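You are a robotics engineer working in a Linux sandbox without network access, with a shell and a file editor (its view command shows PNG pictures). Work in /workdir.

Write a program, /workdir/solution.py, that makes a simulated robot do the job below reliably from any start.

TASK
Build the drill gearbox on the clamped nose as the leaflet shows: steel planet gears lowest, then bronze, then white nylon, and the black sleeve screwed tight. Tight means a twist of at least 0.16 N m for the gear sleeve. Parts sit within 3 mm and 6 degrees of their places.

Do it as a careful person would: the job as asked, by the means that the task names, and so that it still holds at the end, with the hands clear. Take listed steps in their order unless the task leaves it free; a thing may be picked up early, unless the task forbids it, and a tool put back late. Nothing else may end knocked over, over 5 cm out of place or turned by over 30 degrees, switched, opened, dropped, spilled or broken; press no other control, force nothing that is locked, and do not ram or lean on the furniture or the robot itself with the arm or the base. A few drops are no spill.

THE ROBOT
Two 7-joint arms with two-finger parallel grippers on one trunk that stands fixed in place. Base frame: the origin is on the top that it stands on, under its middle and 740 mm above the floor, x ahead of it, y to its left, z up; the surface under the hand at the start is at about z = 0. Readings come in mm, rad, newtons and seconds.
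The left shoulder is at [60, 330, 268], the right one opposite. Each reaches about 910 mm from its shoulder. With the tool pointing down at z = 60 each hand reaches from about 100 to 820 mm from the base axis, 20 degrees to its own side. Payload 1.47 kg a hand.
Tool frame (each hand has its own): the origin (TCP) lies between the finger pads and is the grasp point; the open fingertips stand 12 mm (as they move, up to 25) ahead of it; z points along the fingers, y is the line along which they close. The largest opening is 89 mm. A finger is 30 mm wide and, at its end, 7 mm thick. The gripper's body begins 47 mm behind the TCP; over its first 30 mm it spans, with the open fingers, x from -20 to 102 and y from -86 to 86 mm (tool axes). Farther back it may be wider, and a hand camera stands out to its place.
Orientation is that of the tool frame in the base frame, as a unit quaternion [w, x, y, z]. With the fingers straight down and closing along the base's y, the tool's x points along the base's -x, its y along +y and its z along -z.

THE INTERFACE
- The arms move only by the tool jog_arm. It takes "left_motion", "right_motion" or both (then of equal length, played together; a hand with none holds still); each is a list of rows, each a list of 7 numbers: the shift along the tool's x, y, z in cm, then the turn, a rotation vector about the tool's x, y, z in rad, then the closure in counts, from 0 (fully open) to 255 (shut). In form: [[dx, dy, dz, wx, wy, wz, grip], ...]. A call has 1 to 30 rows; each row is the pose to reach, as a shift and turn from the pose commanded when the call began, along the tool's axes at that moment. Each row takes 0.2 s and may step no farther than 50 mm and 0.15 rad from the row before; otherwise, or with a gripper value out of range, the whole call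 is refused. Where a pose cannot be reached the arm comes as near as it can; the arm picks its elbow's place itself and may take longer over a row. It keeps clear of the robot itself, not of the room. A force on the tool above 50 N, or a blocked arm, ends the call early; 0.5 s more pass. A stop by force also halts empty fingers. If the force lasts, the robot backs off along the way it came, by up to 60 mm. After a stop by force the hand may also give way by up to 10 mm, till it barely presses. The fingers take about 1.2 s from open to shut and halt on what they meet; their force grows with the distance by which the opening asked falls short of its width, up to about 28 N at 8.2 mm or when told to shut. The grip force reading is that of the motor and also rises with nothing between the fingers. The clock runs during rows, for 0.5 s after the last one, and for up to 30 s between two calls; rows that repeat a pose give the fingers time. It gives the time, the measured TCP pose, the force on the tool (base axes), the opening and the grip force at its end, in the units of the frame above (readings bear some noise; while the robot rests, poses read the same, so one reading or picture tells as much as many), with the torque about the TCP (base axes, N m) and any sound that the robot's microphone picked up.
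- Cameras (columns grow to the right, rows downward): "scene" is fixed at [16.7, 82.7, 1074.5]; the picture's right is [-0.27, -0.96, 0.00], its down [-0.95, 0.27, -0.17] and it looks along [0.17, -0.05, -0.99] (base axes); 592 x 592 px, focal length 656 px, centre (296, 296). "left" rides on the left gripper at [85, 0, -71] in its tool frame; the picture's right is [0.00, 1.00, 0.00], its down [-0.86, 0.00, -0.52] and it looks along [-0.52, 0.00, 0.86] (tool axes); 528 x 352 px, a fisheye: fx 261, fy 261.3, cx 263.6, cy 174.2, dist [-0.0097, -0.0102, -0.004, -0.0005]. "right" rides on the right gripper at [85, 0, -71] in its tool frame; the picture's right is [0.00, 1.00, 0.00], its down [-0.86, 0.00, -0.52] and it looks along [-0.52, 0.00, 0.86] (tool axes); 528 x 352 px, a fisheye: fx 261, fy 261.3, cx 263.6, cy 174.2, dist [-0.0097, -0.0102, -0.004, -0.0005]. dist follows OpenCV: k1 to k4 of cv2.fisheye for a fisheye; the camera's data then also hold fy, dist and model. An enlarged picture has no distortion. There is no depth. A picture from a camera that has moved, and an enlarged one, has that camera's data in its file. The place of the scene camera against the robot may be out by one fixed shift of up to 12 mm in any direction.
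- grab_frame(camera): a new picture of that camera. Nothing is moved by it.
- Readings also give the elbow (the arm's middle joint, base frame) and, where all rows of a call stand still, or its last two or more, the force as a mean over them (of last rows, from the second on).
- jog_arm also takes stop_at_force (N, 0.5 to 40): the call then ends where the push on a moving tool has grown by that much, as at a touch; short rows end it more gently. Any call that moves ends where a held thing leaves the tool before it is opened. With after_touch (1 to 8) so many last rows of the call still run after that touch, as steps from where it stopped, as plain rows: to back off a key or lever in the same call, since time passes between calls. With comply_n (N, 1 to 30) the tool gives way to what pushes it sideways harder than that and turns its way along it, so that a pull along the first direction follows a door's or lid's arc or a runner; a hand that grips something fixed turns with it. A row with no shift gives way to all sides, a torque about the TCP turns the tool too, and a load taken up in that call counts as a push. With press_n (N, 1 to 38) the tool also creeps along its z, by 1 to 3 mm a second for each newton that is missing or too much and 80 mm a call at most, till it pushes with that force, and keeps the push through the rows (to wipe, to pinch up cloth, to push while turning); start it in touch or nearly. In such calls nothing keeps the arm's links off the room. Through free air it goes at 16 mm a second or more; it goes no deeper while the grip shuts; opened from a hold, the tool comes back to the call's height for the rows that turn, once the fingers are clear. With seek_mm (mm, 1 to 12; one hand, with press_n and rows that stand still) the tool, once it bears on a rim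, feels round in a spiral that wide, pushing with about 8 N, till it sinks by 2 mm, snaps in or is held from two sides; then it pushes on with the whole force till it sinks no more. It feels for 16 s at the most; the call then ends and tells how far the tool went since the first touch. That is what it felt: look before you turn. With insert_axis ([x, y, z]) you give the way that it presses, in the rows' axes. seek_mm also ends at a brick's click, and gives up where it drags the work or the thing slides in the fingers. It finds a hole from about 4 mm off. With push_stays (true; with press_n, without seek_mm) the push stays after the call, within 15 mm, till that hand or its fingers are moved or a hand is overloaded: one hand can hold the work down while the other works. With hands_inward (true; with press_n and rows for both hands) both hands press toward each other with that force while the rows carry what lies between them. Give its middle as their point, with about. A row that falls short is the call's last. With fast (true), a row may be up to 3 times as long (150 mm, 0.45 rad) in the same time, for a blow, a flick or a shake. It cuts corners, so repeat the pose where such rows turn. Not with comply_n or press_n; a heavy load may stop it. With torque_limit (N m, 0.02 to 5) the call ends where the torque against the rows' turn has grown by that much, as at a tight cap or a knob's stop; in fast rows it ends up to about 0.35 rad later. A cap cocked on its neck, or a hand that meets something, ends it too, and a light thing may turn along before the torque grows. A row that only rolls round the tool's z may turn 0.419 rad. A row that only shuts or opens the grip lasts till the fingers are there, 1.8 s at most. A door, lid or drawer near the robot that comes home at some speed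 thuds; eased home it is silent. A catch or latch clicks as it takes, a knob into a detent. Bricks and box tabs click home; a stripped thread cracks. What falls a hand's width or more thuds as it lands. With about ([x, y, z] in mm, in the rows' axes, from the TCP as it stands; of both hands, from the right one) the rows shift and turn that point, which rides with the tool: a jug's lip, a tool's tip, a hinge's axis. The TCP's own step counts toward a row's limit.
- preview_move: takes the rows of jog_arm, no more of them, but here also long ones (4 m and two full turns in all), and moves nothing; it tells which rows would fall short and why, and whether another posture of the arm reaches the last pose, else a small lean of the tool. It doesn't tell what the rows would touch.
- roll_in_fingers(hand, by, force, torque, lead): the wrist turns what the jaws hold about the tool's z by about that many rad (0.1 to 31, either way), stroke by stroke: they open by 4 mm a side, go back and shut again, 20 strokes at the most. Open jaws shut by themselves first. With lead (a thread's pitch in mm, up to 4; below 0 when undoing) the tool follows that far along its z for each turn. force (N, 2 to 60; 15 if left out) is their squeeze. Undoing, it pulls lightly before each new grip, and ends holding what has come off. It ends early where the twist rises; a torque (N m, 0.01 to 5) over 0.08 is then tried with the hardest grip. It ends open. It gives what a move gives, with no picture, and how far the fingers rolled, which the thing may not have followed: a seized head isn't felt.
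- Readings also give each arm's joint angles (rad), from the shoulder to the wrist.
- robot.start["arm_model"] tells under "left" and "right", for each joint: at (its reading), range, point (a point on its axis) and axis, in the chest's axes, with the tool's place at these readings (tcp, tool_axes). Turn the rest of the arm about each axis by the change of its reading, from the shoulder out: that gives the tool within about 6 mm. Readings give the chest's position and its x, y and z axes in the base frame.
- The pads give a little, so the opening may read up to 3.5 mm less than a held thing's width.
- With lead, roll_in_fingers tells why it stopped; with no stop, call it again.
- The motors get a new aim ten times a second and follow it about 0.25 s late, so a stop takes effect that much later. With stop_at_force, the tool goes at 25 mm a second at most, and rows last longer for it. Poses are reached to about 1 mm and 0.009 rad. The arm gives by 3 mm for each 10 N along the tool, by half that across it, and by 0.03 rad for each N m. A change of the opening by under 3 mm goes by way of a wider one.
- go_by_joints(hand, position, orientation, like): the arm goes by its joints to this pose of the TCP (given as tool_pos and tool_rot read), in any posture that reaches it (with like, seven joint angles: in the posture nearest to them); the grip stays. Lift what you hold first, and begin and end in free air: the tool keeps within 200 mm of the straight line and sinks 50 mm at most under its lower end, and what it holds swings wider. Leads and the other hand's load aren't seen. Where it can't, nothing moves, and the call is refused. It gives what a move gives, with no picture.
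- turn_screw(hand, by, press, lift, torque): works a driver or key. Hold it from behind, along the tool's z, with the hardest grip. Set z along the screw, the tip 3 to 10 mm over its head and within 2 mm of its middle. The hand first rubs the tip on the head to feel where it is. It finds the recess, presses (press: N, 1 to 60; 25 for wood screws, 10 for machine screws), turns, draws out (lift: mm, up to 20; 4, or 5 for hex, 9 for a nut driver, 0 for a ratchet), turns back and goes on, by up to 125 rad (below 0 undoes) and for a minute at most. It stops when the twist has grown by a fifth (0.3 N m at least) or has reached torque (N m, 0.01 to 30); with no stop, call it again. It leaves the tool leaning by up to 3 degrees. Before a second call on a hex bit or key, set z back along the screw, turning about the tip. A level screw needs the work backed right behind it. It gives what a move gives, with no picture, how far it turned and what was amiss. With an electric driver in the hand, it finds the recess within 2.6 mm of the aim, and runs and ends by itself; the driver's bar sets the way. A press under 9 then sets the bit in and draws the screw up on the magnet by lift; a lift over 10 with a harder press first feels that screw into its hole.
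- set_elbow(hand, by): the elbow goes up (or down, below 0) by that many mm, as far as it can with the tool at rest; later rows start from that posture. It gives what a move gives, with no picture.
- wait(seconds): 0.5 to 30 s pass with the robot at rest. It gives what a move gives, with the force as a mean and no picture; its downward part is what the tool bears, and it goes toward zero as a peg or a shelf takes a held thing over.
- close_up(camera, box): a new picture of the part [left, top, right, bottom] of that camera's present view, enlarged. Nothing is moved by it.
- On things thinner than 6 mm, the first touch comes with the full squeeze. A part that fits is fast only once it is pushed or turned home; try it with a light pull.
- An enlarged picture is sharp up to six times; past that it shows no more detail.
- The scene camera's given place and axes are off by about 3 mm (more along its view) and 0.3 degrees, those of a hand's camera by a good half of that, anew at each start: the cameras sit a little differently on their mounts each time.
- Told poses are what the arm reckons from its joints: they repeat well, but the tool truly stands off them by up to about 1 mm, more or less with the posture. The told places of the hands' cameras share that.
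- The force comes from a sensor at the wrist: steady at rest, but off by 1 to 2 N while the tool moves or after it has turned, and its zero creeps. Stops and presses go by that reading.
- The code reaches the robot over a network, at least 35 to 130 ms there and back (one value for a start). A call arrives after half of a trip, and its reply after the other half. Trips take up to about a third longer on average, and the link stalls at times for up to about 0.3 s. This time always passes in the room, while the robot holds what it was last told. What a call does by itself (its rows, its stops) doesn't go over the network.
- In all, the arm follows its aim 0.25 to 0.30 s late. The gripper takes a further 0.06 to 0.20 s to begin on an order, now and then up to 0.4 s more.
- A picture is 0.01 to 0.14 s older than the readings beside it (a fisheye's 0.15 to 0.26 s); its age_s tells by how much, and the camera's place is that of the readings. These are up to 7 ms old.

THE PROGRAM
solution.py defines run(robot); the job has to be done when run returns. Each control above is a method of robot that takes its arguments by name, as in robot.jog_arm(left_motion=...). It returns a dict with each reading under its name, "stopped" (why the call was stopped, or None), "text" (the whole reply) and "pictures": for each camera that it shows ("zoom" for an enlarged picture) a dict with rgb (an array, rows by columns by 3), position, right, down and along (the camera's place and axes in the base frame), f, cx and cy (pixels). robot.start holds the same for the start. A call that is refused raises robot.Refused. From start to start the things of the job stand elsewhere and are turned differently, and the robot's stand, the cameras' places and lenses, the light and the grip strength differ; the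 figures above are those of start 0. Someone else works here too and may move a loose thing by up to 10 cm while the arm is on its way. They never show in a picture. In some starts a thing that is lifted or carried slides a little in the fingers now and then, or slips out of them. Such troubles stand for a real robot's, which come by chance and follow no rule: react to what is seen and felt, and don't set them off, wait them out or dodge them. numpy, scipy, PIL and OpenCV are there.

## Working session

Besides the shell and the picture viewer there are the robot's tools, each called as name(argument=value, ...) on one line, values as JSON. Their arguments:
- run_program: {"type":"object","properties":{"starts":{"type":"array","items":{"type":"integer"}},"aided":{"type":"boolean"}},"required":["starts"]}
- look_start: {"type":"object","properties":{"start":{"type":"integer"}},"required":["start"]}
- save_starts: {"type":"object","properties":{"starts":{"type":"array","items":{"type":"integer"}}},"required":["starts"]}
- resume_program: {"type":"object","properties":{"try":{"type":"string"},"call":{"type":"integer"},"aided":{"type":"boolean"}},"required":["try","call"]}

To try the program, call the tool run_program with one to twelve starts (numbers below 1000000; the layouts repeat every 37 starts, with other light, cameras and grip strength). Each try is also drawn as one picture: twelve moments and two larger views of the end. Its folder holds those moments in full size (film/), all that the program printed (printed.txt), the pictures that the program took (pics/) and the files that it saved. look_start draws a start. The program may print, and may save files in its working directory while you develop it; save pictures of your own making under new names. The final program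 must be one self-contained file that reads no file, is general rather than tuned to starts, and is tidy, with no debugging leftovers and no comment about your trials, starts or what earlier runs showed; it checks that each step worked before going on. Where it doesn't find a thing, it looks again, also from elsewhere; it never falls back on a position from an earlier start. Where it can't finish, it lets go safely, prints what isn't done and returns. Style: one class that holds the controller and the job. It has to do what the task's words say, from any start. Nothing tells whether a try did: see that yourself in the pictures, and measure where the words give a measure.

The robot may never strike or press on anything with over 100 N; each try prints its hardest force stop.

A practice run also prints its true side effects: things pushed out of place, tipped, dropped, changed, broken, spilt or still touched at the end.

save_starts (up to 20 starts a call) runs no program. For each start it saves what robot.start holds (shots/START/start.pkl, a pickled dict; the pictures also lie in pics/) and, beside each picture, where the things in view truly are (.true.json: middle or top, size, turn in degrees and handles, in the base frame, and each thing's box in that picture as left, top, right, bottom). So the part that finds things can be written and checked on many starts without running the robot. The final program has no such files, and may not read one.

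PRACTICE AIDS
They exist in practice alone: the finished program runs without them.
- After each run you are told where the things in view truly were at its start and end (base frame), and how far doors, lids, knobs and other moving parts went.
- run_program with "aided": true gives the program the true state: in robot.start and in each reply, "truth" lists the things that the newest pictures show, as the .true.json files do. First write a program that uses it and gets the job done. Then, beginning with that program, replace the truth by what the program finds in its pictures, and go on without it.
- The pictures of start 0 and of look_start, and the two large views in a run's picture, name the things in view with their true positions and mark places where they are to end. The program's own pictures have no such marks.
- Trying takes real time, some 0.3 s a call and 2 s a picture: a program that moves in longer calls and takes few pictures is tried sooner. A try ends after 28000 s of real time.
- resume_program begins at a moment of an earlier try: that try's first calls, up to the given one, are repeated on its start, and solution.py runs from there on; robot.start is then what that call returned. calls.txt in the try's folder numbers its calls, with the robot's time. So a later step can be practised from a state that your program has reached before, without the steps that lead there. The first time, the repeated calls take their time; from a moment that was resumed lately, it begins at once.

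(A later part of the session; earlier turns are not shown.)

```bash
cd /workdir; R=$(ls -d runs/* | tail -1); grep -v prev $R/log.txt | grep -B7 RESULT | grep -v -e refit -e '^plan' | cut -c1-190 | head -90
```

```text
  #8 jog_ r n7 0.9s [110.7 110.4 63.0|tilt 17.0 yaw 30] F [-0.2, -0.3, 0.1] Tz -0.02 w 52.7 0.0 q3 0.57 q6 0.87 
  #9 jog_ r n2 0.5s [104.1 106.7 40.5|tilt 17.3 yaw 30] F [0.3, 0.4, -0.1] Tz 0.01 w 52.7 0.1 q3 0.56 q6 0.81 
  #10 jog_ r n5 0.7s [99.9 104.8 25.5|tilt 17.2 yaw 30] F [0.2, -0.5, 1.0] Tz -0.02 w 53.3 0.5 q3 0.55 q6 0.77 ['stopped in row 5 : TOUCH']
  #11 jog_ r n1 0.8s [100.4 105.4 27.8|tilt 16.9 yaw 30] F [0.8, -1.9, 5.0] Tz -0.05 w 40.3 2.7 q3 0.55 q6 0.78 
  #12 jog_ r n5 0.6s [100.2 105.4 34.2|tilt 17.2 yaw 30] F [-0.4, -0.5, -0.2] Tz -0.02 w 39.1 0.1 q3 0.56 q6 0.79 ['stopped in row 3 : the held thing left the tool']
RESULT the washer slipped out
--
  #20 jog_ r n7 0.9s [109.7 109.9 63.0|tilt 16.9 yaw 0] F [0.3, -0.2, -0.5] Tz -0.01 w 53.3 0.1 q3 0.54 q6 0.70 
  #21 jog_ r n2 0.6s [102.4 110.0 39.6|tilt 16.9 yaw 0] F [0.4, -0.1, 0.1] Tz -0.02 w 53.3 0.0 q3 0.53 q6 0.63 
  #22 jog_ r n5 0.8s [98.5 110.5 25.4|tilt 16.9 yaw 0] F [-0.2, -0.3, 0.6] Tz 0.0 w 53.3 0.2 q3 0.52 q6 0.59 ['stopped in row 5 : TOUCH']
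  #23 jog_ r n1 0.9s [98.7 110.7 27.1|tilt 16.8 yaw 0] F [-1.0, -1.7, 4.5] Tz -0.02 w 41.5 5.9 q3 0.52 q6 0.59 
  #24 jog_ r n5 0.9s [99.4 110.2 33.3|tilt 16.9 yaw 0] F [-0.5, -0.5, -0.2] Tz -0.02 w 38.8 0.1 q3 0.53 q6 0.61 ['stopped in row 3 : the held thing left the tool']
RESULT the washer slipped out
--
  #35 jog_ r n7 1.0s [108.9 108.4 62.6|tilt 17.0 yaw -45] F [-0.5, -0.2, -0.2] Tz -0.02 w 52.7 0.1 q3 0.52 q6 0.39 
  #36 jog_ r n2 0.5s [103.7 114.1 39.9|tilt 17.0 yaw -45] F [-0.7, -0.4, -0.5] Tz -0.03 w 52.7 0.0 q3 0.51 q6 0.31 
  #37 jog_ r n5 0.7s [101.6 118.2 25.3|tilt 17.0 yaw -45] F [0.7, 0.2, 0.5] Tz 0.02 w 52.7 0.0 q3 0.49 q6 0.27 ['stopped in row 5 : TOUCH']
  #38 jog_ r n1 0.7s [101.4 118.7 27.8|tilt 17.0 yaw -45] F [-0.9, -1.5, 5.6] Tz -0.01 w 40.9 3.3 q3 0.49 q6 0.27 
  #39 jog_ r n5 0.6s [101.4 119.3 33.5|tilt 17.0 yaw -45] F [0.5, 0.1, 0.4] Tz 0.02 w 38.8 0.1 q3 0.49 q6 0.29 ['stopped in row 3 : the held thing left the tool']
RESULT the washer slipped out
--
  #47 jog_ r n6 1.0s [102.0 109.7 62.6|tilt 17.6 yaw 30] F [0.5, 0.1, 0.2] Tz 0.01 w 52.7 0.0 q3 0.40 q6 0.50 
  #48 jog_ r n2 0.4s [108.3 113.1 40.0|tilt 17.7 yaw 30] F [0.4, 0.0, 0.3] Tz 0.01 w 52.7 0.1 q3 0.36 q6 0.46 
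  #49 jog_ r n5 0.9s [112.0 116.6 25.7|tilt 17.6 yaw 30] F [0.4, -1.4, 1.3] Tz 0.03 w 52.7 0.0 q3 0.33 q6 0.44 ['stopped in row 5 : TOUCH']
  #50 jog_ r n1 0.8s [111.3 117.9 27.7|tilt 17.6 yaw 30] F [-1.4, 0.4, 3.9] Tz -0.04 w 40.3 3.4 q3 0.33 q6 0.44 
  #51 jog_ r n5 0.7s [110.4 119.2 34.8|tilt 17.6 yaw 30] F [-0.7, 0.5, 0.1] Tz -0.04 w 38.8 0.0 q3 0.35 q6 0.46 ['stopped in row 3 : the held thing left the tool']
RESULT the washer slipped out
--
  #62 jog_ r n6 0.9s [101.3 111.8 62.8|tilt 17.6 yaw 45] F [-0.2, 0.2, -0.4] Tz 0.0 w 52.7 0.0 q3 0.42 q6 0.37 
  #63 jog_ r n2 0.4s [106.5 117.0 40.2|tilt 17.6 yaw 45] F [-0.4, -0.1, 0.1] Tz -0.01 w 52.7 0.0 q3 0.36 q6 0.35 
  #64 jog_ r n5 0.7s [110.4 121.1 25.6|tilt 17.6 yaw 45] F [0.3, -0.4, 0.9] Tz 0.02 w 52.7 0.0 q3 0.33 q6 0.33 ['stopped in row 5 : TOUCH']
  #65 jog_ r n1 0.8s [110.1 121.7 27.3|tilt 17.6 yaw 45] F [0.8, 0.1, 3.9] Tz 0.01 w 41.5 6.3 q3 0.33 q6 0.33 
  #66 jog_ r n5 0.9s [110.2 121.9 33.1|tilt 17.6 yaw 45] F [0.4, -0.2, -0.4] Tz 0.01 w 38.8 0.1 q3 0.35 q6 0.34 ['stopped in row 3 : the held thing left the tool']
RESULT the washer slipped out
--
  #71 jog_ r n5 0.7s [105.8 112.1 62.6|tilt 17.2 yaw -45] F [0.4, 0.4, -0.1] Tz 0.03 w 52.7 0.0 q3 0.51 q6 0.38 
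  #73 jog_ r n2 0.9s [101.3 119.9 40.1|tilt 17.7 yaw -45] F [0.1, 0.0, -0.1] Tz 0.0 w 52.7 0.1 q3 0.50 q6 0.31 
  #74 jog_ r n5 0.8s [98.1 122.9 25.5|tilt 17.7 yaw -45] F [0.4, 0.0, 1.1] Tz 0.01 w 52.7 0.1 q3 0.49 q6 0.26 ['stopped in row 5 : TOUCH']
  #75 jog_ r n1 1.2s [97.7 123.0 27.0|tilt 17.5 yaw -45] F [-0.2, -0.4, 3.6] Tz 0.02 w 41.5 5.6 q3 0.49 q6 0.27 
  #76 jog_ r n5 0.9s [97.7 123.6 32.6|tilt 17.6 yaw -45] F [0.3, 1.8, 0.8] Tz 0.07 w 38.8 0.0 q3 0.49 q6 0.28 ['stopped in row 3 : the held thing left the tool']
RESULT the washer slipped out
--
  #81 jog_ r n5 1.0s [106.3 114.8 63.2|tilt 17.1 yaw -45] F [0.3, 0.3, 0.2] Tz 0.01 w 52.7 0.0 q3 0.48 q6 0.39 
  #83 jog_ r n2 0.8s [100.9 119.1 39.6|tilt 17.1 yaw -45] F [0.2, 0.0, -0.3] Tz 0.0 w 52.7 0.1 q3 0.47 q6 0.32 
  #84 jog_ r n5 0.8s [97.6 123.0 25.7|tilt 17.1 yaw -45] F [0.0, -0.3, 0.9] Tz -0.01 w 52.7 0.1 q3 0.46 q6 0.27 ['stopped in row 5 : TOUCH']
  #85 jog_ r n1 0.7s [97.6 123.0 27.0|tilt 17.1 yaw -45] F [-0.4, -1.2, 4.4] Tz 0.0 w 41.5 6.2 q3 0.46 q6 0.27 
  #86 jog_ r n5 0.7s [97.1 122.8 33.5|tilt 17.2 yaw -45] F [-0.1, -0.2, 0.2] Tz -0.01 w 38.8 0.0 q3 0.47 q6 0.29 ['stopped in row 3 : the held thing left the tool']
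RESULT the washer slipped out
--
  #91 jog_ r n5 0.9s [99.9 115.4 63.2|tilt 17.2 yaw 15] F [0.4, 0.2, 0.6] Tz 0.01 w 52.7 0.0 q3 0.35 q6 0.61 
  #93 jog_ r n2 0.7s [105.1 116.9 39.6|tilt 17.5 yaw 15] F [0.1, 0.0, 0.3] Tz 0.0 w 52.7 0.1 q3 0.32 q6 0.57 
  #94 jog_ r n5 0.9s [109.7 118.5 25.4|tilt 17.4 yaw 15] F [-0.3, -0.3, 1.0] Tz 0.0 w 52.7 0.0 q3 0.29 q6 0.54 ['stopped in row 5 : TOUCH']
  #95 jog_ r n1 1.1s [109.2 119.5 27.4|tilt 17.4 yaw 15] F [-0.4, -0.7, 4.0] Tz 0.02 w 40.9 4.4 q3 0.30 q6 0.55 
  #96 jog_ r n5 0.7s [109.0 119.9 33.8|tilt 17.5 yaw 15] F [0.0, 0.2, 0.1] Tz 0.0 w 38.8 0.0 q3 0.31 q6 0.56 ['stopped in row 3 : the held thing left the tool']
RESULT the washer slipped out
--
  #101 jog_ r n5 1.0s [97.9 115.5 63.1|tilt 17.1 yaw 15] F [0.1, -0.1, 0.2] Tz 0.01 w 52.7 0.0 q3 0.37 q6 0.62 
  #103 jog_ r n2 0.9s [104.4 118.4 39.8|tilt 17.7 yaw 15] F [0.1, -0.4, 0.3] Tz 0.02 w 52.7 0.0 q3 0.33 q6 0.58 
  #104 jog_ r n5 0.8s [108.7 120.2 25.7|tilt 17.6 yaw 15] F [-0.2, 0.3, 0.4] Tz -0.02 w 52.7 0.0 q3 0.30 q6 0.55 ['stopped in row 5 : TOUCH']
  #105 jog_ r n1 0.8s [108.2 120.8 27.2|tilt 17.6 yaw 15] F [-0.6, -0.6, 3.3] Tz -0.01 w 41.5 5.7 q3 0.31 q6 0.55 
  #106 jog_ r n5 0.9s [108.4 121.3 34.9|tilt 17.8 yaw 15] F [-0.4, 0.8, 0.0] Tz -0.03 w 38.8 0.0 q3 0.32 q6 0.56 ['stopped in row 3 : the held thing left the tool']
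RESULT the washer slipped out
--
  #115 jog_ r n1 0.7s [109.2 122.7 26.9|tilt 17.5 yaw 15] F [-0.1, 0.2, 3.3] Tz 0.0 w 41.5 5.8 q3 0.32 q6 0.56 
  #116 jog_ r n5 1.5s [97.6 118.7 72.8|tilt 17.5 yaw 15] F [0.2, 0.5, -0.1] Tz -0.03 w 41.5 5.7 q3 0.39 q6 0.64 
  #118 jog_ r n8 1.8s [144.7 69.8 57.8|tilt 17.6 yaw 13] F [0.1, 0.5, -0.3] Tz -0.03 w 41.5 6.5 q3 0.33 q6 0.51 
  #119 jog_ r n11 2.3s [144.8 69.9 29.1|tilt 17.6 yaw 13] F [-0.3, 0.0, 0.0] Tz 0.0 w 41.5 6.0 q3 0.30 q6 0.46 
  #120 jog_ r n1 0.6s [144.8 70.0 29.0|tilt 17.3 yaw 14] F [-0.1, -0.2, 0.2] Tz 0.01 w 45.9 0.1 q3 0.30 q6 0.47 
  #121 jog_ r n1 0.6s [144.8 70.0 28.9|tilt 17.3 yaw 14] F [-0.1, -0.2, 0.2] Tz 0.0 w 49.9 0.1 q3 0.30 q6 0.47 
  #122 jog_ r n6 1.2s [144.8 70.4 54.2|tilt 17.3 yaw 14] F [-0.2, -0.4, 0.2] Tz 0.02 w 49.9 0.1 q3 0.34 q6 0.52 
RESULT True
--
  #127 jog_ r n5 0.8s [133.4 66.4 62.5|tilt 17.1 yaw 30] F [0.1, -0.2, 0.3] Tz 0.02 w 52.7 0.1 q3 0.37 q6 0.40 
  #129 jog_ r n2 0.9s [139.0 69.8 40.2|tilt 17.5 yaw 30] F [-0.3, 0.1, 0.5] Tz -0.01 w 52.7 0.2 q3 0.33 q6 0.36 
  #130 jog_ r n5 1.1s [143.4 72.3 25.8|tilt 17.4 yaw 30] F [-0.4, -0.2, 0.5] Tz 0.0 w 52.7 0.2 q3 0.30 q6 0.34 ['stopped in row 5 : TOUCH']
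  #131 jog_ r n1 1.0s [143.3 72.8 27.3|tilt 17.5 yaw 30] F [-0.2, -0.9, 4.4] Tz 0.01 w 41.2 5.0 q3 0.30 q6 0.35 
  #132 jog_ r n5 0.8s [144.6 72.7 34.1|tilt 17.5 yaw 30] F [0.3, 0.0, -0.2] Tz 0.01 w 38.8 0.2 q3 0.32 q6 0.35 ['stopped in row 3 : the held thing left the tool']
RESULT the washer slipped out
--
  #140 jog_ r n18 2.4s [137.7 67.3 63.4|tilt 16.9 yaw -45] F [-0.2, -0.3, -0.4] Tz -0.01 w 52.7 0.0 q3 0.39 q6 0.43 
  #142 jog_ r n2 0.7s [134.0 72.1 39.6|tilt 17.1 yaw -45] F [-0.3, -0.2, -0.6] Tz -0.02 w 52.7 0.0 q3 0.40 q6 0.34 
  #143 jog_ r n5 0.9s [131.5 75.3 25.8|tilt 17.1 yaw -45] F [0.5, 0.4, 1.0] Tz 0.02 w 52.7 0.1 q3 0.41 q6 0.29 ['stopped in row 5 : TOUCH']
  #144 jog_ r n1 0.9s [131.6 75.4 27.7|tilt 17.0 yaw -45] F [-0.4, -1.2, 5.2] Tz 0.02 w 40.9 4.2 q3 0.41 q6 0.30 
  #145 jog_ r n5 0.9s [132.9 76.4 34.1|tilt 17.1 yaw -45] F [0.3, 1.0, 0.5] Tz 0.03 w 38.8 0.0 q3 0.41 q6 0.32 ['stopped in row 3 : the held thing left the tool']
RESULT the washer slipped out
```

```bash
cd /workdir && wc -l src/*.py && cat build.sh && cat dev/p1.py && cat dev/full.py && cat dev/trace.py
```

```text
   118 src/1_geometry.py
   179 src/2_shapes.py
   125 src/3_arm.py
   285 src/4_vision.py
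    39 src/5_constants.py
   344 src/6_controller.py
   386 src/7_planner.py
   272 src/8_survey.py
   288 src/9_job.py
  2036 total
#!/bin/bash
cd /workdir; cat src/[0-9]*.py > core.py; cat core.py ${1:+dev/trace.py} $1 > solution.py; python3 -c "import ast;ast.parse(open('solution.py').read())"; wc -l solution.py
def run(robot):
    b = resumed(robot,'053_start87/s00'); b.working={'right'}; h='right'
    w=b.loose('washer')[0]; w.pose=frame([106.9,109.1,0.1])
    for k in range(12):
        try:
            if not among(w,b.things): b.things.append(w); b.load={h:None for h in HANDS}
            w.pose=frame(w.pose[:3,3]*[1,1,0]); w.failures=[(h,t) for h,t in w.failures][-2:]
            LOG('RESULT',b.set_aside(w))
        except Setback as e:
            LOG('RESULT',e)
            if 'slipped' in str(e) and length((b.tool(h)-w.pose)[:2,3])>50: b.recover(); b.search('washer'); w=b.loose('washer')[0]

# ================= development tracing (not part of the final program)
import time as _time, pickle as _pickle
np.set_printoptions(precision=2, suppress=True, linewidth=200)
_log = None
def LOG(*a):
    global _log
    if _log is None: _log = open('log.txt', 'w'); print('WALL', _time.strftime('%T'), file=_log)
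    print(*a, file=_log); _log.flush()
def P6(T):
    if T is None: return 'None'
    return '[%.1f %.1f %.1f|tilt %.1f yaw %.0f]' % (*T[:3, 3], np.degrees(tilt_of(T)), np.degrees(np.arctan2(T[1, 0], T[0, 0])))
_call = GearboxBuilder.call
_T0 = _time.time(); _N = [0]; _spent = {}
def _traced(self, control, **k):
    t = _time.time(); r = _call(self, control, **k); _N[0] += 1; dt = _time.time() - t
    _spent[control] = _spent.get(control, 0) + dt
    if 'truth' in r: self.truth = r['truth']
    if control in ('close_up', 'grab_frame'): return r
    h = k.get('hand') or ('left' if 'left_motion' in k else 'right')
    extra = [l for l in r['text'].split('\n') if not l.startswith(('left_', 'right_', 'clock', 'chest', 'head pan')) and 'joints allow' not in l]
    extra = [l.replace('the force on the tool changed by as much as was asked', 'TOUCH').replace("; the commanded pose now lies on the row's line, as far along as the tool got", '').replace('; the commanded pose is now the measured one', '').replace('every row is in reach', 'ok').replace('(right hand)', '').replace('(left hand)', '') for l in extra]
    rr = self.readings
    LOG('  #%d %s %s n%d %.1fs' % (_N[0], control[:4], h[0], len(k.get(h + '_motion', [])), dt), P6(self.tool(h) @ spin(X, np.pi)), 'F', rr[h + '_wrist_force'], 'Tz', rr[h + '_wrist_torque'][2], 'w', rr[h + '_gripper_width'], rr[h + '_finger_force'], 'q3 %.2f q6 %.2f' % (rr[h + '_joint angles'][2], rr[h + '_joint angles'][5]), extra or '')
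    return r
GearboxBuilder.call = _traced
_picture = GearboxBuilder.picture
def _saved(self, hand, point, radius):
    v = _picture(self, hand, point, radius); v.n = _N[0]
    _pickle.dump(dict(eye=v.eye, axes=v.axes, f=v.f, centre=v.centre, tool=v.tool, width=self.opening(hand), hand=hand, links=v.links, point=point, truth=getattr(self, 'truth', None)), open('v%03d.pkl' % _N[0], 'wb'))
    return v
GearboxBuilder.picture = _saved
KIND = {'output spindle': 'spindle', 'planet carrier': 'carrier', 'ring gear': 'ring', 'thrust washer': 'washer', 'drill motor': 'motor', 'gear sleeve': 'sleeve'}


def dump(b, name):
    _pickle.dump({k: v for k, v in b.__dict__.items() if k not in ('robot', 'readings', 'arms', 'truth', 'survey')} | {'readings': {k: v for k, v in b.readings.items() if k.startswith(('left_', 'right_', 'clock'))}}, open(name + '.pkl', 'wb')); LOG('DUMP', name, _N[0])
_persist = GearboxBuilder.persist
def _persisting(self, action, *a):
    a and dump(self, 's%02d' % (16 - len(self.steps))); t = _time.time(); LOG('STEP', a, [np.average(np.array(g.shades)[:, :2], 0, np.array(g.shades)[:, 2]).round(2).tolist() if g.shades else None for g in self.loose('gear')] if len(self.steps) == 15 else '')
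    try: return _persist(self, action, *a)
    finally: LOG('took %.0f total %.0f clock %.0f' % (_time.time() - t, _time.time() - _T0, self.readings['clock']), {k: round(v) for k, v in _spent.items()})
GearboxBuilder.persist = _persisting
_examine = GearboxBuilder.examine
def _examining(self, *a, **k):
    _examine(self, *a, **k)
    LOG('MISSING', self.missing(), 'total %.0f' % (_time.time() - _T0), 'mount', *self.mount.values(), 'offset', self.offset['left'])
GearboxBuilder.examine = _examining
_plan = GearboxBuilder.plan
def _planning(self, thing, targets, *a):
    t = _time.time(); g = _plan(self, thing, targets, *a)
    LOG('plan', thing.kind, P6(thing.pose), '%.1fs' % (_time.time() - t), g and (g.hand, 'cost %.2f' % g.cost, P6(g.tool @ spin(X, np.pi)), g.opening))
    return g
GearboxBuilder.plan = _planning
def restore(b, path):
    d = _pickle.load(open(path, 'rb')); d.pop('readings', 0); b.__dict__.update(d); b.block = [t for t in b.things if t.kind == 'block'][0]
    for t in b.things + [t for t in b.load.values() if t]: t.shape = SHAPES.get(t.kind, t.shape)
def resumed(robot, path):
    first = _pickle.load(open('/workdir/shots/%d/start.pkl' % (int(path.split('start')[1].split('/')[0]) % 37), 'rb'))
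    now = robot.wait(seconds=0.5)
    robot.start = {**first, **{k: v for k, v in now.items() if k.startswith(('left_', 'right_', 'clock'))}}
    b = GearboxBuilder(robot); restore(b, '/workdir/runs/' + path + '.pkl'); b.survey = lambda: True
    for h in HANDS:
        if not hasattr(b.doubt.get(h), 'shape') or not alike(b.commanded[h], b.tool(h), 2, .02): b.start_anew(h)
        b.parked[h] = limbs(b.arms[h],solve(b.arms[h],parking(b.arms[h],b.swings[0]))[0])[0]
    return b
_nip = GearboxBuilder.best_nip
def _nipping(self, thing):
    t = _time.time(); g = _nip(self, thing)
    LOG('nip', P6(thing.pose), '%.1fs' % (_time.time() - t), g and (g.hand, 'cost %.2f' % g.cost, P6(g.tool @ spin(X, np.pi)), g.opening))
    return g
GearboxBuilder.best_nip = _nipping
```

```bash
cd /workdir && cat src/7_planner.py
```

```text
    # ------------------------------------------------------------ planning

    def placement(self, hand, shape, in_hand, targets):
        """The best way to set a part, held so, onto one of some targets; None if there is none.

        The tool's pose in it is that with the part right home; it is let go by release above that.
        A part is best laid down with its top away from the robot, to be stood up from there.
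        """
        holding = inverse(in_hand)
        hinge = unit(holding[:3, 1] * [1, 1, 0])
        opened = gripper(round(shape.width + LET_GO))
        choices = []
        for target, tilt in ((target, tilt) for target in targets for tilt in target.tilts):
            tools = spin(Z, compass(24)) @ spin(hinge, tilt) @ holding
            parts = tools[0] @ in_hand
            tools[:, :3, 3] += target.place - Z * lowest(parts, shape.skin)
            if tilt_of(tools[0]) < np.pi - MOST_LEAN:
                continue
            joints, reached = solve(self.arms[hand], tools)
            costs = 0.8 * (np.pi - tilt_of(tools[0])) + 0.3 * abs(tilt) + self.effort(hand, joints) + target.cost
            costs += 0.25 * (tools[:, :2, 0] @ unit(target.place - self.nose.pose[:3, 3] * [1, 1, 0] - Z * target.place[2])[:2] + 1) * target.on_pin
            ways = (tools @ in_hand)[:, :2, 2]
            costs += 0.6 * (length(ways) - ways[:, 0])
            choices += [(costs[k], tools[k], joints[k], target) for k in np.flatnonzero(reached)]
        best = None
        for cost, tool, joints, target in sorted(choices, key=lambda choice: choice[0]):
            if best and cost >= best.cost:
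                break
            releases = np.array(target.releases, float)
            raised = frame(np.outer(releases, Z)) @ tool
            gaps = np.minimum(self.clearance(hand, raised, opened.skin, target.skip), lowest(raised, opened.corners))
            totals = cost + target.haste * (releases - releases[0]) + 0.15 * np.maximum(2.5 - gaps, 0) + 100 * (gaps < 0.6)
            k = totals.argmin()
            above = frame(np.outer([0.5, 1], Z) * target.hover) @ tool
            if (totals[k] < (best.cost if best else 100) and self.clearance(hand, above, opened.coarse).min() > 2
                    and solve(self.arms[hand], above, joints)[1].all() and self.arm_room(hand, joints[None])[0] > 0):
                best = SimpleNamespace(cost=totals[k], tool=tool, release=releases[k], target=target)
        return best

    def plan(self, thing, targets):
        """The best grasp of a thing with which it can be set onto one of the targets, or None.

        Either face of a gear on its edge may become its top.
        """
        poses, grasps = [thing.pose], []
        if looks(thing.shape, thing.pose)[0] is GEAR_ON_EDGE:
            poses.append(upended(thing.shape, thing.pose))
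        for thing.pose in poses:
            grasps.append(self.best_grasp(thing, targets))
        which = np.argmin([grasp.cost if grasp else np.inf for grasp in grasps])
        thing.pose = poses[which]
        return grasps[which]

    def best_grasp(self, thing, targets):
        """The grasp of a thing that costs least together with setting it onto one of the targets, or None."""
        shape, axis = thing.shape, thing.pose[:3, 2]
        level = unit(np.cross(Z, axis) if abs(axis[2]) < 0.997 else np.cross(axis, X))
        base = thing.pose.copy()
        base[:3, :2] = np.column_stack([np.cross(level, axis), level])
        lean, side = (grid.ravel() for grid in np.meshgrid(wrap(compass(24)), [0, -6, 6, -8.5, 8.5, -11.5, 11.5]))
        if lies_flat(thing):
            lean, side = np.outer([0.3, 15], [-1, 1])
        pad = np.outer(side, X) + Z * (fingertip(shape.width) - shape.bite)
        holds = frame(Z * shape.hold) @ spin(Y, lean) @ spin(X, np.pi) @ frame(-pad)
        tools = (base @ spin(Z, compass(24))[:, None] @ holds).reshape(-1, 4, 4)
        hold = np.arange(len(tools)) % len(holds)
        closed = gripper(round(shape.width))
        slant, skew, floor = np.pi - tilt_of(tools), np.abs(tools[:, 2, 1]), lowest(tools, closed.corners)
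        costs = 0.6 * slant + 2 * skew + (0.004 * side ** 2 / shape.width * 14)[hold] + 0.15 * np.maximum(2.5 - floor, 0)
        order = np.flatnonzero((slant < MOST_LEAN) & (skew < 0.55) & (floor > 0.9))
        placements, choices = {}, []
        for hand in HANDS if len(order) else ():
            joints, reached = solve(self.arms[hand], tools[order])
            totals = costs[order] + self.effort(hand, joints) + 0.8 * np.maximum(np.abs(lean[hold[order]]) - max(targets[0].tilts), 0)
            choices += [(totals[k], hand, order[k], joints[k]) for k in np.flatnonzero(reached)]
        best = None
        for bound, hand, k, joints in sorted(choices, key=lambda choice: choice[0]):
            if best and bound >= best.cost - 0.25:
                break
            key = hand, hold[k]
            if placements.get(key, True) is None or any(self.tried(thing, tools[k], hand)):
                continue
            grasp = self.try_grasp(hand, thing, tools[k], joints, shape.width)
            if grasp is None:
                continue
            if key not in placements:
                placements[key] = self.placement(hand, shape, inverse(holds[hold[k]]), targets)
            if placements[key]:
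                grasp.cost += costs[k] + self.effort(hand, joints[None])[0] + placements[key].cost
                best = grasp if best is None or grasp.cost < best.cost else best
        return best

    def best_nip(self, gear):
        """The best grasp of a gear's top with the very tips of the fingers, or None. The tips lean, with their
        lower corners on the bench. A gear on its edge is taken by its faces."""
        width, top, headings = gear.shape.width, 9, compass(48)
        if looks(gear.shape, gear.pose)[0] is GEAR_ON_EDGE:
            width, top, headings = 9, 13, np.arctan2(-gear.pose[0, 2], gear.pose[1, 2]) + compass(2)
        heading, lean, side = (grid.ravel() for grid in np.meshgrid(headings, np.arange(-0.6, 0.61, 0.02), np.arange(-12, 12.1, 1)))
        level = 15 * np.abs(np.sin(lean)) - side * np.sin(lean)
        places = apply(gear.pose, gear.shape.middle) * [1, 1, 0] + np.outer(level, Z)
        tools = frame(places) @ spin(Z, heading) @ spin(Y, lean) @ spin(X, np.pi) @ frame(-np.outer(side, X) - Z * fingertip(width))
        costs = np.maximum(level + 5 - top, 0) + 0.3 * np.maximum(np.abs(side) - 8, 0) + np.abs(lean)
        corners, choices = gripper(round(width + 5)).corners, []
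        for hand in HANDS:
            order = np.flatnonzero(top - level > 2.2)
            for points in (corners[corners[:, 2] > 20], corners[::4], corners):
                order = order[self.clearance(hand, tools[order], points, [gear]) > 0.8]
            order = order[costs[order].argsort()[:300]]
            joints, reached = solve(self.arms[hand], tools[order])
            totals = costs[order] + self.effort(hand, joints)
            choices += [(totals[k], hand, order[k], joints[k]) for k in np.flatnonzero(reached)]
        best = None
        for bound, hand, k, joints in sorted(choices, key=lambda choice: choice[0]):
            if best and bound >= best.cost - 0.5:
                break
            grasp = not any(self.tried(gear, tools[k], hand)) and self.try_grasp(hand, gear, tools[k], joints, width)
            if grasp:
                grasp.cost += bound
                best = grasp if best is None or grasp.cost < best.cost else best
        return best

    def tried(self, thing, tool, hand):
        """For each grasp of a thing that failed: whether this one is much the same."""
        return [hand == used and length(turn_of(inverse(failed) @ tool)) < 0.2 for used, failed in thing.failures]

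    def try_grasp(self, hand, thing, tool, joints, width):
        """A grasp of some width at this tool pose with the best opening and its cost, or None if something is in the way."""
        shape = thing.shape
        if self.clearance(hand, tool, gripper(round(width + 5)).coarse, [thing])[0] < 0.8:
            return None
        back = 30 + fingertip(width) - apply(inverse(tool) @ thing.pose, shape.skin)[:, 2].min()
        way = tool @ frame(np.outer([0, 0.15, 0.3, 0.5, 0.75, 1], -Z * back))
        closed = gripper(round(width))
        squeezed = self.clearance(hand, tool, closed.skin, [thing])[0]
        carried = apply(inverse(tool) @ thing.pose, shape.skin)
        best = None
        for gap, cost in ((4.5, 0), (2.5, 0.35)):
            opened = gripper(round(width + 2 * gap))
            room = min(self.clearance(hand, way[:2], opened.skin, [thing]).min(), squeezed + 1.5,
                       self.clearance(hand, way[2:], opened.coarse, [thing]).min())
            cost += 0.12 * max(6 - room, 0) + 0.4 * max(2 - room, 0)
            if room > 0.8 and (best is None or cost < best.cost):
                best = SimpleNamespace(cost=cost, hand=hand, tool=tool, standoff=way[-1], width=width, opening=width + 2 * gap)
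        if best is None or distance(gripper(round(best.opening)), np.eye(4), carried).min() < 0.5:
            return None
        lifted = frame(Z * LIFT) @ way[:4]
        eye = apply(way[-1], CAMERA[:3, 3])
        unseen = np.any([hidden(*other, apply(thing.pose, shape.skin[::5]), eye, 0) for other in self.blockers(tool[:3, 3], [thing])] or [[0]], 0)
        best.cost += 2 * max(unseen.mean() - 0.25, 0)
        fits = (self.clearance(None, lifted, carried, [thing]).min() > -1 and unseen.mean() < 0.7
                and self.clearance(hand, lifted, closed.coarse, [thing]).min() > 0.5
                and solve(self.arms[hand], way[-1], joints)[1][0] and self.arm_room(hand, joints[None])[0] > 0)
        return best if fits else None

    # ------------------------------------------------------------ picking

    def holds(self, hand, shape):
        return -4 < self.opening(hand) - shape.width < 2.5

    def refit(self, hand, thing, reach):
        """Looks closely at a loose thing and corrects its pose. Tells whether it is there."""
        shape = thing.shape
        middle = apply(thing.pose, shape.middle)
        view = self.picture(hand, middle, shape.size + reach)
        blockers = self.blockers(middle, [thing])
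        pose, support = locate(view, shape, [thing.pose], spread(reach, 1), [4, 4, 3, 0.08, 0.08, 0.3], blockers)
        rested = self.rest(view, shape, pose)
        level = abs(pose[2, 2]) > 0.998
        flat = spin(X, np.pi * (pose[2, 2] < 0))
        rested = moved(rested, [0, 0, 0], leaning(pose, flat) * level, apply(rested, shape.middle))
        doubt = [4, 4, 0.1, 0.004, 0.004, 0.3] if level else [4, 4, 0.4, 0.05, 0.05, 0.3]
        rested, borne = refine([view], looks(shape, pose)[0], rested, doubt, (0.8, 0.5, 0.3), blockers)
        if apply(pose - rested, shape.middle)[2] < 3 or borne > support - 0.1:
            pose, support = rested, borne
        LOG('refit', thing.kind, P6(thing.pose), '->', P6(pose), '%.2f' % support)
        if support < SEEN:
            return False
        thing.pose = pose
        if thing.kind in END_MARKS:
            as_is, other = (refine([view], END_MARKS[thing.kind], way, [0.2] * 3 + [0.003] * 3, (0.5, 0.3), blockers)[1]
                            for way in (pose, upended(shape, pose)))
            LOG('marks %.2f %.2f' % (as_is, other))
            thing.pose = upended(shape, pose) if other > as_is + 0.25 else pose
        if thing.kind == "gear":
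            self.note_shade(view, thing, pose)
        return True

    def inspect(self, grasp, thing):
        """Corrects the poses of a thing and of the loose ones that a grasp comes near. Tells whether it is there."""
        if not self.refit(grasp.hand, thing, 9):
            return False
        fingers = apply(grasp.tool, gripper(round(grasp.opening)).coarse)
        for other in self.loose():
            if other is not thing and distance(other.shape, other.pose, fingers).min() < 5:
                self.refit(grasp.hand, other, 4)
        return True

    def look_ahead(self, grasp, thing):
        """Looks round a thing from above all parts, since things may have been moved. Tells whether any was."""
        hand = gripper(round(grasp.opening))
        rise = frame(np.outer(np.linspace(0, max(self.floor + 3 - lowest(grasp.standoff, hand.corners), 0), 5), Z)) @ grasp.standoff
        free = np.cumprod(self.clearance(grasp.hand, rise[1:], hand.coarse) > 6).sum()
        self.travel(grasp.hand, rise[free], grasp.opening)
        before = list(self.things)
        view = self.picture(grasp.hand, apply(thing.pose, thing.shape.middle), 100)
        self.strike_off([view])
        self.recognise([view], COUNTS, 0.8)
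        return [*map(id, before)] != [*map(id, self.things)]

    def approach(self, thing, plan):
        """Takes a hand to a thing and looks at it. Returns the grasp that a plan then gives, or None."""
        grasp = plan(thing)
        for visit in range(5):
            if grasp is None:
                return None
            looked = None
            try:
                if visit or not self.look_ahead(grasp, thing):
                    self.travel(grasp.hand, grasp.standoff, grasp.opening)
                    looked = grasp
            except Setback:
                thing.failures.append((grasp.hand, grasp.tool))
                raise
            if not among(thing, self.things) or looked and not self.inspect(looked, thing):
                self.forget(thing)
                raise Setback(f"the {thing.kind} isn't where it was")
            grasp = plan(thing)
            if grasp and looked and grasp.hand == looked.hand and (visit > 2 or alike(looked.standoff, grasp.standoff, 25, 0.3)):
                return grasp
        raise Setback(f"the {thing.kind} looks different each time")

    def descend(self, grasp, dip):
        """Takes the open fingers to a grasp, and by dip beyond it unless they touch down. Tells whether they got there."""
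        hand = grasp.hand
        self.order[hand] = closure(grasp.opening)
        if not alike(self.tool(hand), grasp.standoff, 6, 0.06):
            self.go(hand, grasp.standoff)
        self.move(hand, grasp.tool @ frame(-Z * (length((grasp.standoff - grasp.tool)[:3, 3]) - 24)), rest=1)
        self.move(hand, grasp.tool @ frame(Z * dip), step=5, rest=1, stop_at_force=6)
        return apply(inverse(grasp.tool), self.tool(hand)[:3, 3])[2] > -1.5

    def pick(self, thing, grasp):
        """Grips a thing and lifts it clear."""
        hand, shape = grasp.hand, thing.shape
        reached = self.descend(grasp, shape.dip + 3 * lies_flat(thing))
        if reached:
            self.grip(hand, shape.width - 5 if lies_flat(thing) else -1)
        if not (reached and self.holds(hand, shape)):
            thing.failures.append((hand, grasp.tool))
            self.grip(hand, grasp.opening)
            self.move(hand, grasp.standoff)
            raise Setback(f"the fingers didn't close on the {thing.kind}")
        thing.in_hand = inverse(self.tool(hand)) @ thing.pose
        thing.in_hand[1, 3] -= apply(thing.in_hand, Z * shape.hold)[1]
        self.forget(thing)
        self.load[hand] = thing
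        lifted = moved(self.tool(hand), Z * LIFT)
        away = moved(grasp.standoff, Z * LIFT)
        self.follow(hand, between(self.tool(hand), lifted, 6) + between(lifted, away, 15))
        self.check_load(hand)

    def forget(self, thing):
        self.traces += [thing.pose[:3, 3]] * among(thing, self.things)
        self.things = [other for other in self.things if other is not thing]

    def check_load(self, hand):
        if not self.holds(hand, self.load[hand].shape):
            raise Setback(f"the {self.load[hand].kind} slipped out")

    def measure_load(self, hand, view):
        """Corrects where the held thing sits in the fingers from a view. Returns by how far it was out."""
        thing = self.load[hand]
        shape, axes = thing.shape, view.tool[:3, :3]
        expected = view.tool @ thing.in_hand
        pivot = apply(expected, Z * shape.hold)
        near = spread(3, 0.6, axes[:, 0], axes[:, 1])
        pose, support = locate(view, shape, [expected], near, [2, 2, 0.3, 0.03, 0.06, 0.3], basis=axes)
        if support < 0.65:
            wide = np.array([across * axes[:, 1] + down * axes[:, 2] for across in (-1, 0, 1) for down in np.arange(-14, 14.1, 0.7)])
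            guesses = [moved(expected, [0, 0, 0], axes[:, 1] * swing, pivot) for swing in (0, -0.1, 0.1, -0.2, 0.2, -0.35, 0.35, -0.5, 0.5)]
            slid, better = locate(view, shape, guesses, wide, [3, 1, 5, 0.05, 0.3, 0.3], basis=axes)
            if better > support:
                pose, support = slid, better
        if support < SEEN:
            raise Setback(f"the {thing.kind} can't be made out in the fingers")
        thing.in_hand = inverse(view.tool) @ pose
        LOG('held', thing.kind, P6(thing.in_hand), '%.2f' % support)
        return pose

    # ------------------------------------------------------------ setting down

    def aim(self, hand, target):
        """Measures the held part and its seat in one picture. Returns the tool's pose with the part home."""
        thing = self.load[hand]
        shape = thing.shape
        view = self.picture_of(hand, np.vstack([apply(self.tool(hand) @ thing.in_hand, shape.skin), target.landmarks]))
        held = self.measure_load(hand, view)
        self.sight(view, target.base, [(shape, held)])
        return moved(view.tool, apply(target.base.pose, target.local) - held[:3, 3], leaning(held, frame()), held[:3, 3])

    def sight(self, view, base, blockers):
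        """Corrects the pose of a seated part from a view. Tells whether it was made out."""
        gears = [thing for thing in self.things if thing.base is base and thing.kind == "gear"]
        shape, guesses = base.shape, [base.pose]
        if shape.folds == 3:
            top = plate_top(shape)
            pins = [PINS[length(apply(base.pose, PINS + Z * top) - gear.pose[:3, 3]).argmin()] for gear in gears]
            shape = make_shape([*shape.solids, *(tube(7.5, top, top + 9, hole=2.7, at=pin, edges="T") for pin in pins)])
            guesses = base.pose @ spin(Z, np.arange(-0.3, 0.31, 0.03))
        blockers = blockers + self.blockers(base.pose[:3, 3], [base, self.clamp, *gears])
        pose, support = locate(view, shape, guesses, spread(3, 0.6), [1.5, 1.5, 0.1, 0.003, 0.003, 0.3], blockers)
        LOG('sight', base.kind, P6(pose), '%.2f' % support)
        if support > SEEN:
            pose = moved(pose, Z * (base.pose - pose)[2, 3], leaning(pose, frame()))
            self.carry_along(base, pose if base.shape.folds == 3 else frame(pose[:3, 3]))
        return support > SEEN

    def carry_along(self, base, pose):
        """Takes a seated part to a new pose, and the gears on its pins with it."""
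        for thing in self.things:
            if thing.base is base and thing.kind == "gear":
                thing.pose = pose @ inverse(base.pose) @ thing.pose
        base.pose = pose

    def insert(self, hand, targets):
        """Takes the held part to a seat and into it. Returns that target, also if the part slips out right over it."""
        thing = self.load[hand]
        way = self.placement(hand, thing.shape, thing.in_hand, targets)
        if way is None:
            raise Setback(f"the {thing.kind} can't be seated as it is held")
        try:
            self.travel(hand, moved(way.tool, Z * way.target.hover))
            self.lower(hand, way)
        except Setback:
            if self.holds(hand, thing.shape) or length((self.tool(hand) - way.tool)[:2, 3]) > 15:
                raise
        return way.target

    def lower(self, hand, way):
        """Lowers the held part onto its seat till it is in far enough."""
        thing, target = self.load[hand], way.target
        shape = thing.shape
        for across, along in MISSES:
            self.check_load(hand)
            home = self.aim(hand, target)
            home = moved(home, across * home[:3, 1] + along * unit(np.cross(home[:3, 1], Z)))
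            poised = moved(home, Z * (shape.entry + shape.dip + 2.5))
            self.move(hand, poised, step=10, rest=1)
            self.move(hand, moved(home, Z * way.release), step=1.5 if shape.entry < 12 else 3, rest=1, stop_at_force=12)
            self.check_load(hand)
            height = (self.tool(hand) - home)[2, 3]
            LOG('insert', thing.kind, 'release', way.release, 'height %.2f' % height, P6(thing.in_hand))
            if height < max(shape.enough, way.release + 1):
                return
            self.move(hand, moved(home, Z * target.hover), step=10, rest=3)
        raise Setback(f"the {thing.kind} doesn't go in")

    def let_go(self, hand):
        """Opens the fingers, at first so little that they guide the thing as it settles, and takes them up and away."""
        thing, self.load[hand] = self.load[hand], None
        thing.pose = self.tool(hand) @ thing.in_hand
        self.things.append(thing)
        for slack in (1.8, LET_GO):
            self.grip(hand, thing.shape.width + slack)
        self.move(hand, moved(self.tool(hand), Z * (25 + apply(thing.pose, thing.shape.skin)[:, 2].max()
                                                    - apply(thing.pose, Z * thing.shape.hold)[2])), step=12, rest=3)
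        return thing

    def seats(self, kind, base):
        """The free seats for a kind of part on a seated one."""
        shape = SHAPES[kind]
        places = [Z * SEAT_LEVELS[kind]]
        if kind == "gear":
            top = plate_top(base.shape)
            taken = [thing.pose[:3, 3] for thing in self.things if thing.base is base]
            places = [pin + Z * top for pin in PINS if all(length(apply(base.pose, pin + Z * top) - at) > 10 for at in taken)]
        elif kind == "carrier":
            places = [Z * plate_top(base.shape)]
        rim = apply(base.pose, base.shape.skin[base.shape.skin[:, 2] > base.shape.skin[:, 2].max() - 13])
        lowest_release = {"gear": 2.5, "carrier": 1, "spindle": 2, "washer": 2, "sleeve": 2}.get(kind, -2)
        skip = [thing for thing in self.things if thing.kind == {"sleeve": "motor", "washer": "ring"}.get(kind)]
        return [make_target(apply(base.pose, place), base=base, local=place, skip=skip, on_pin=kind == "gear", landmarks=rim,
                            releases=np.linspace(lowest_release, max(shape.enough - 0.5, lowest_release), 8),
                            hover=shape.entry + HOVER[kind], haste=0.5 / shape.enough) for place in places]
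```

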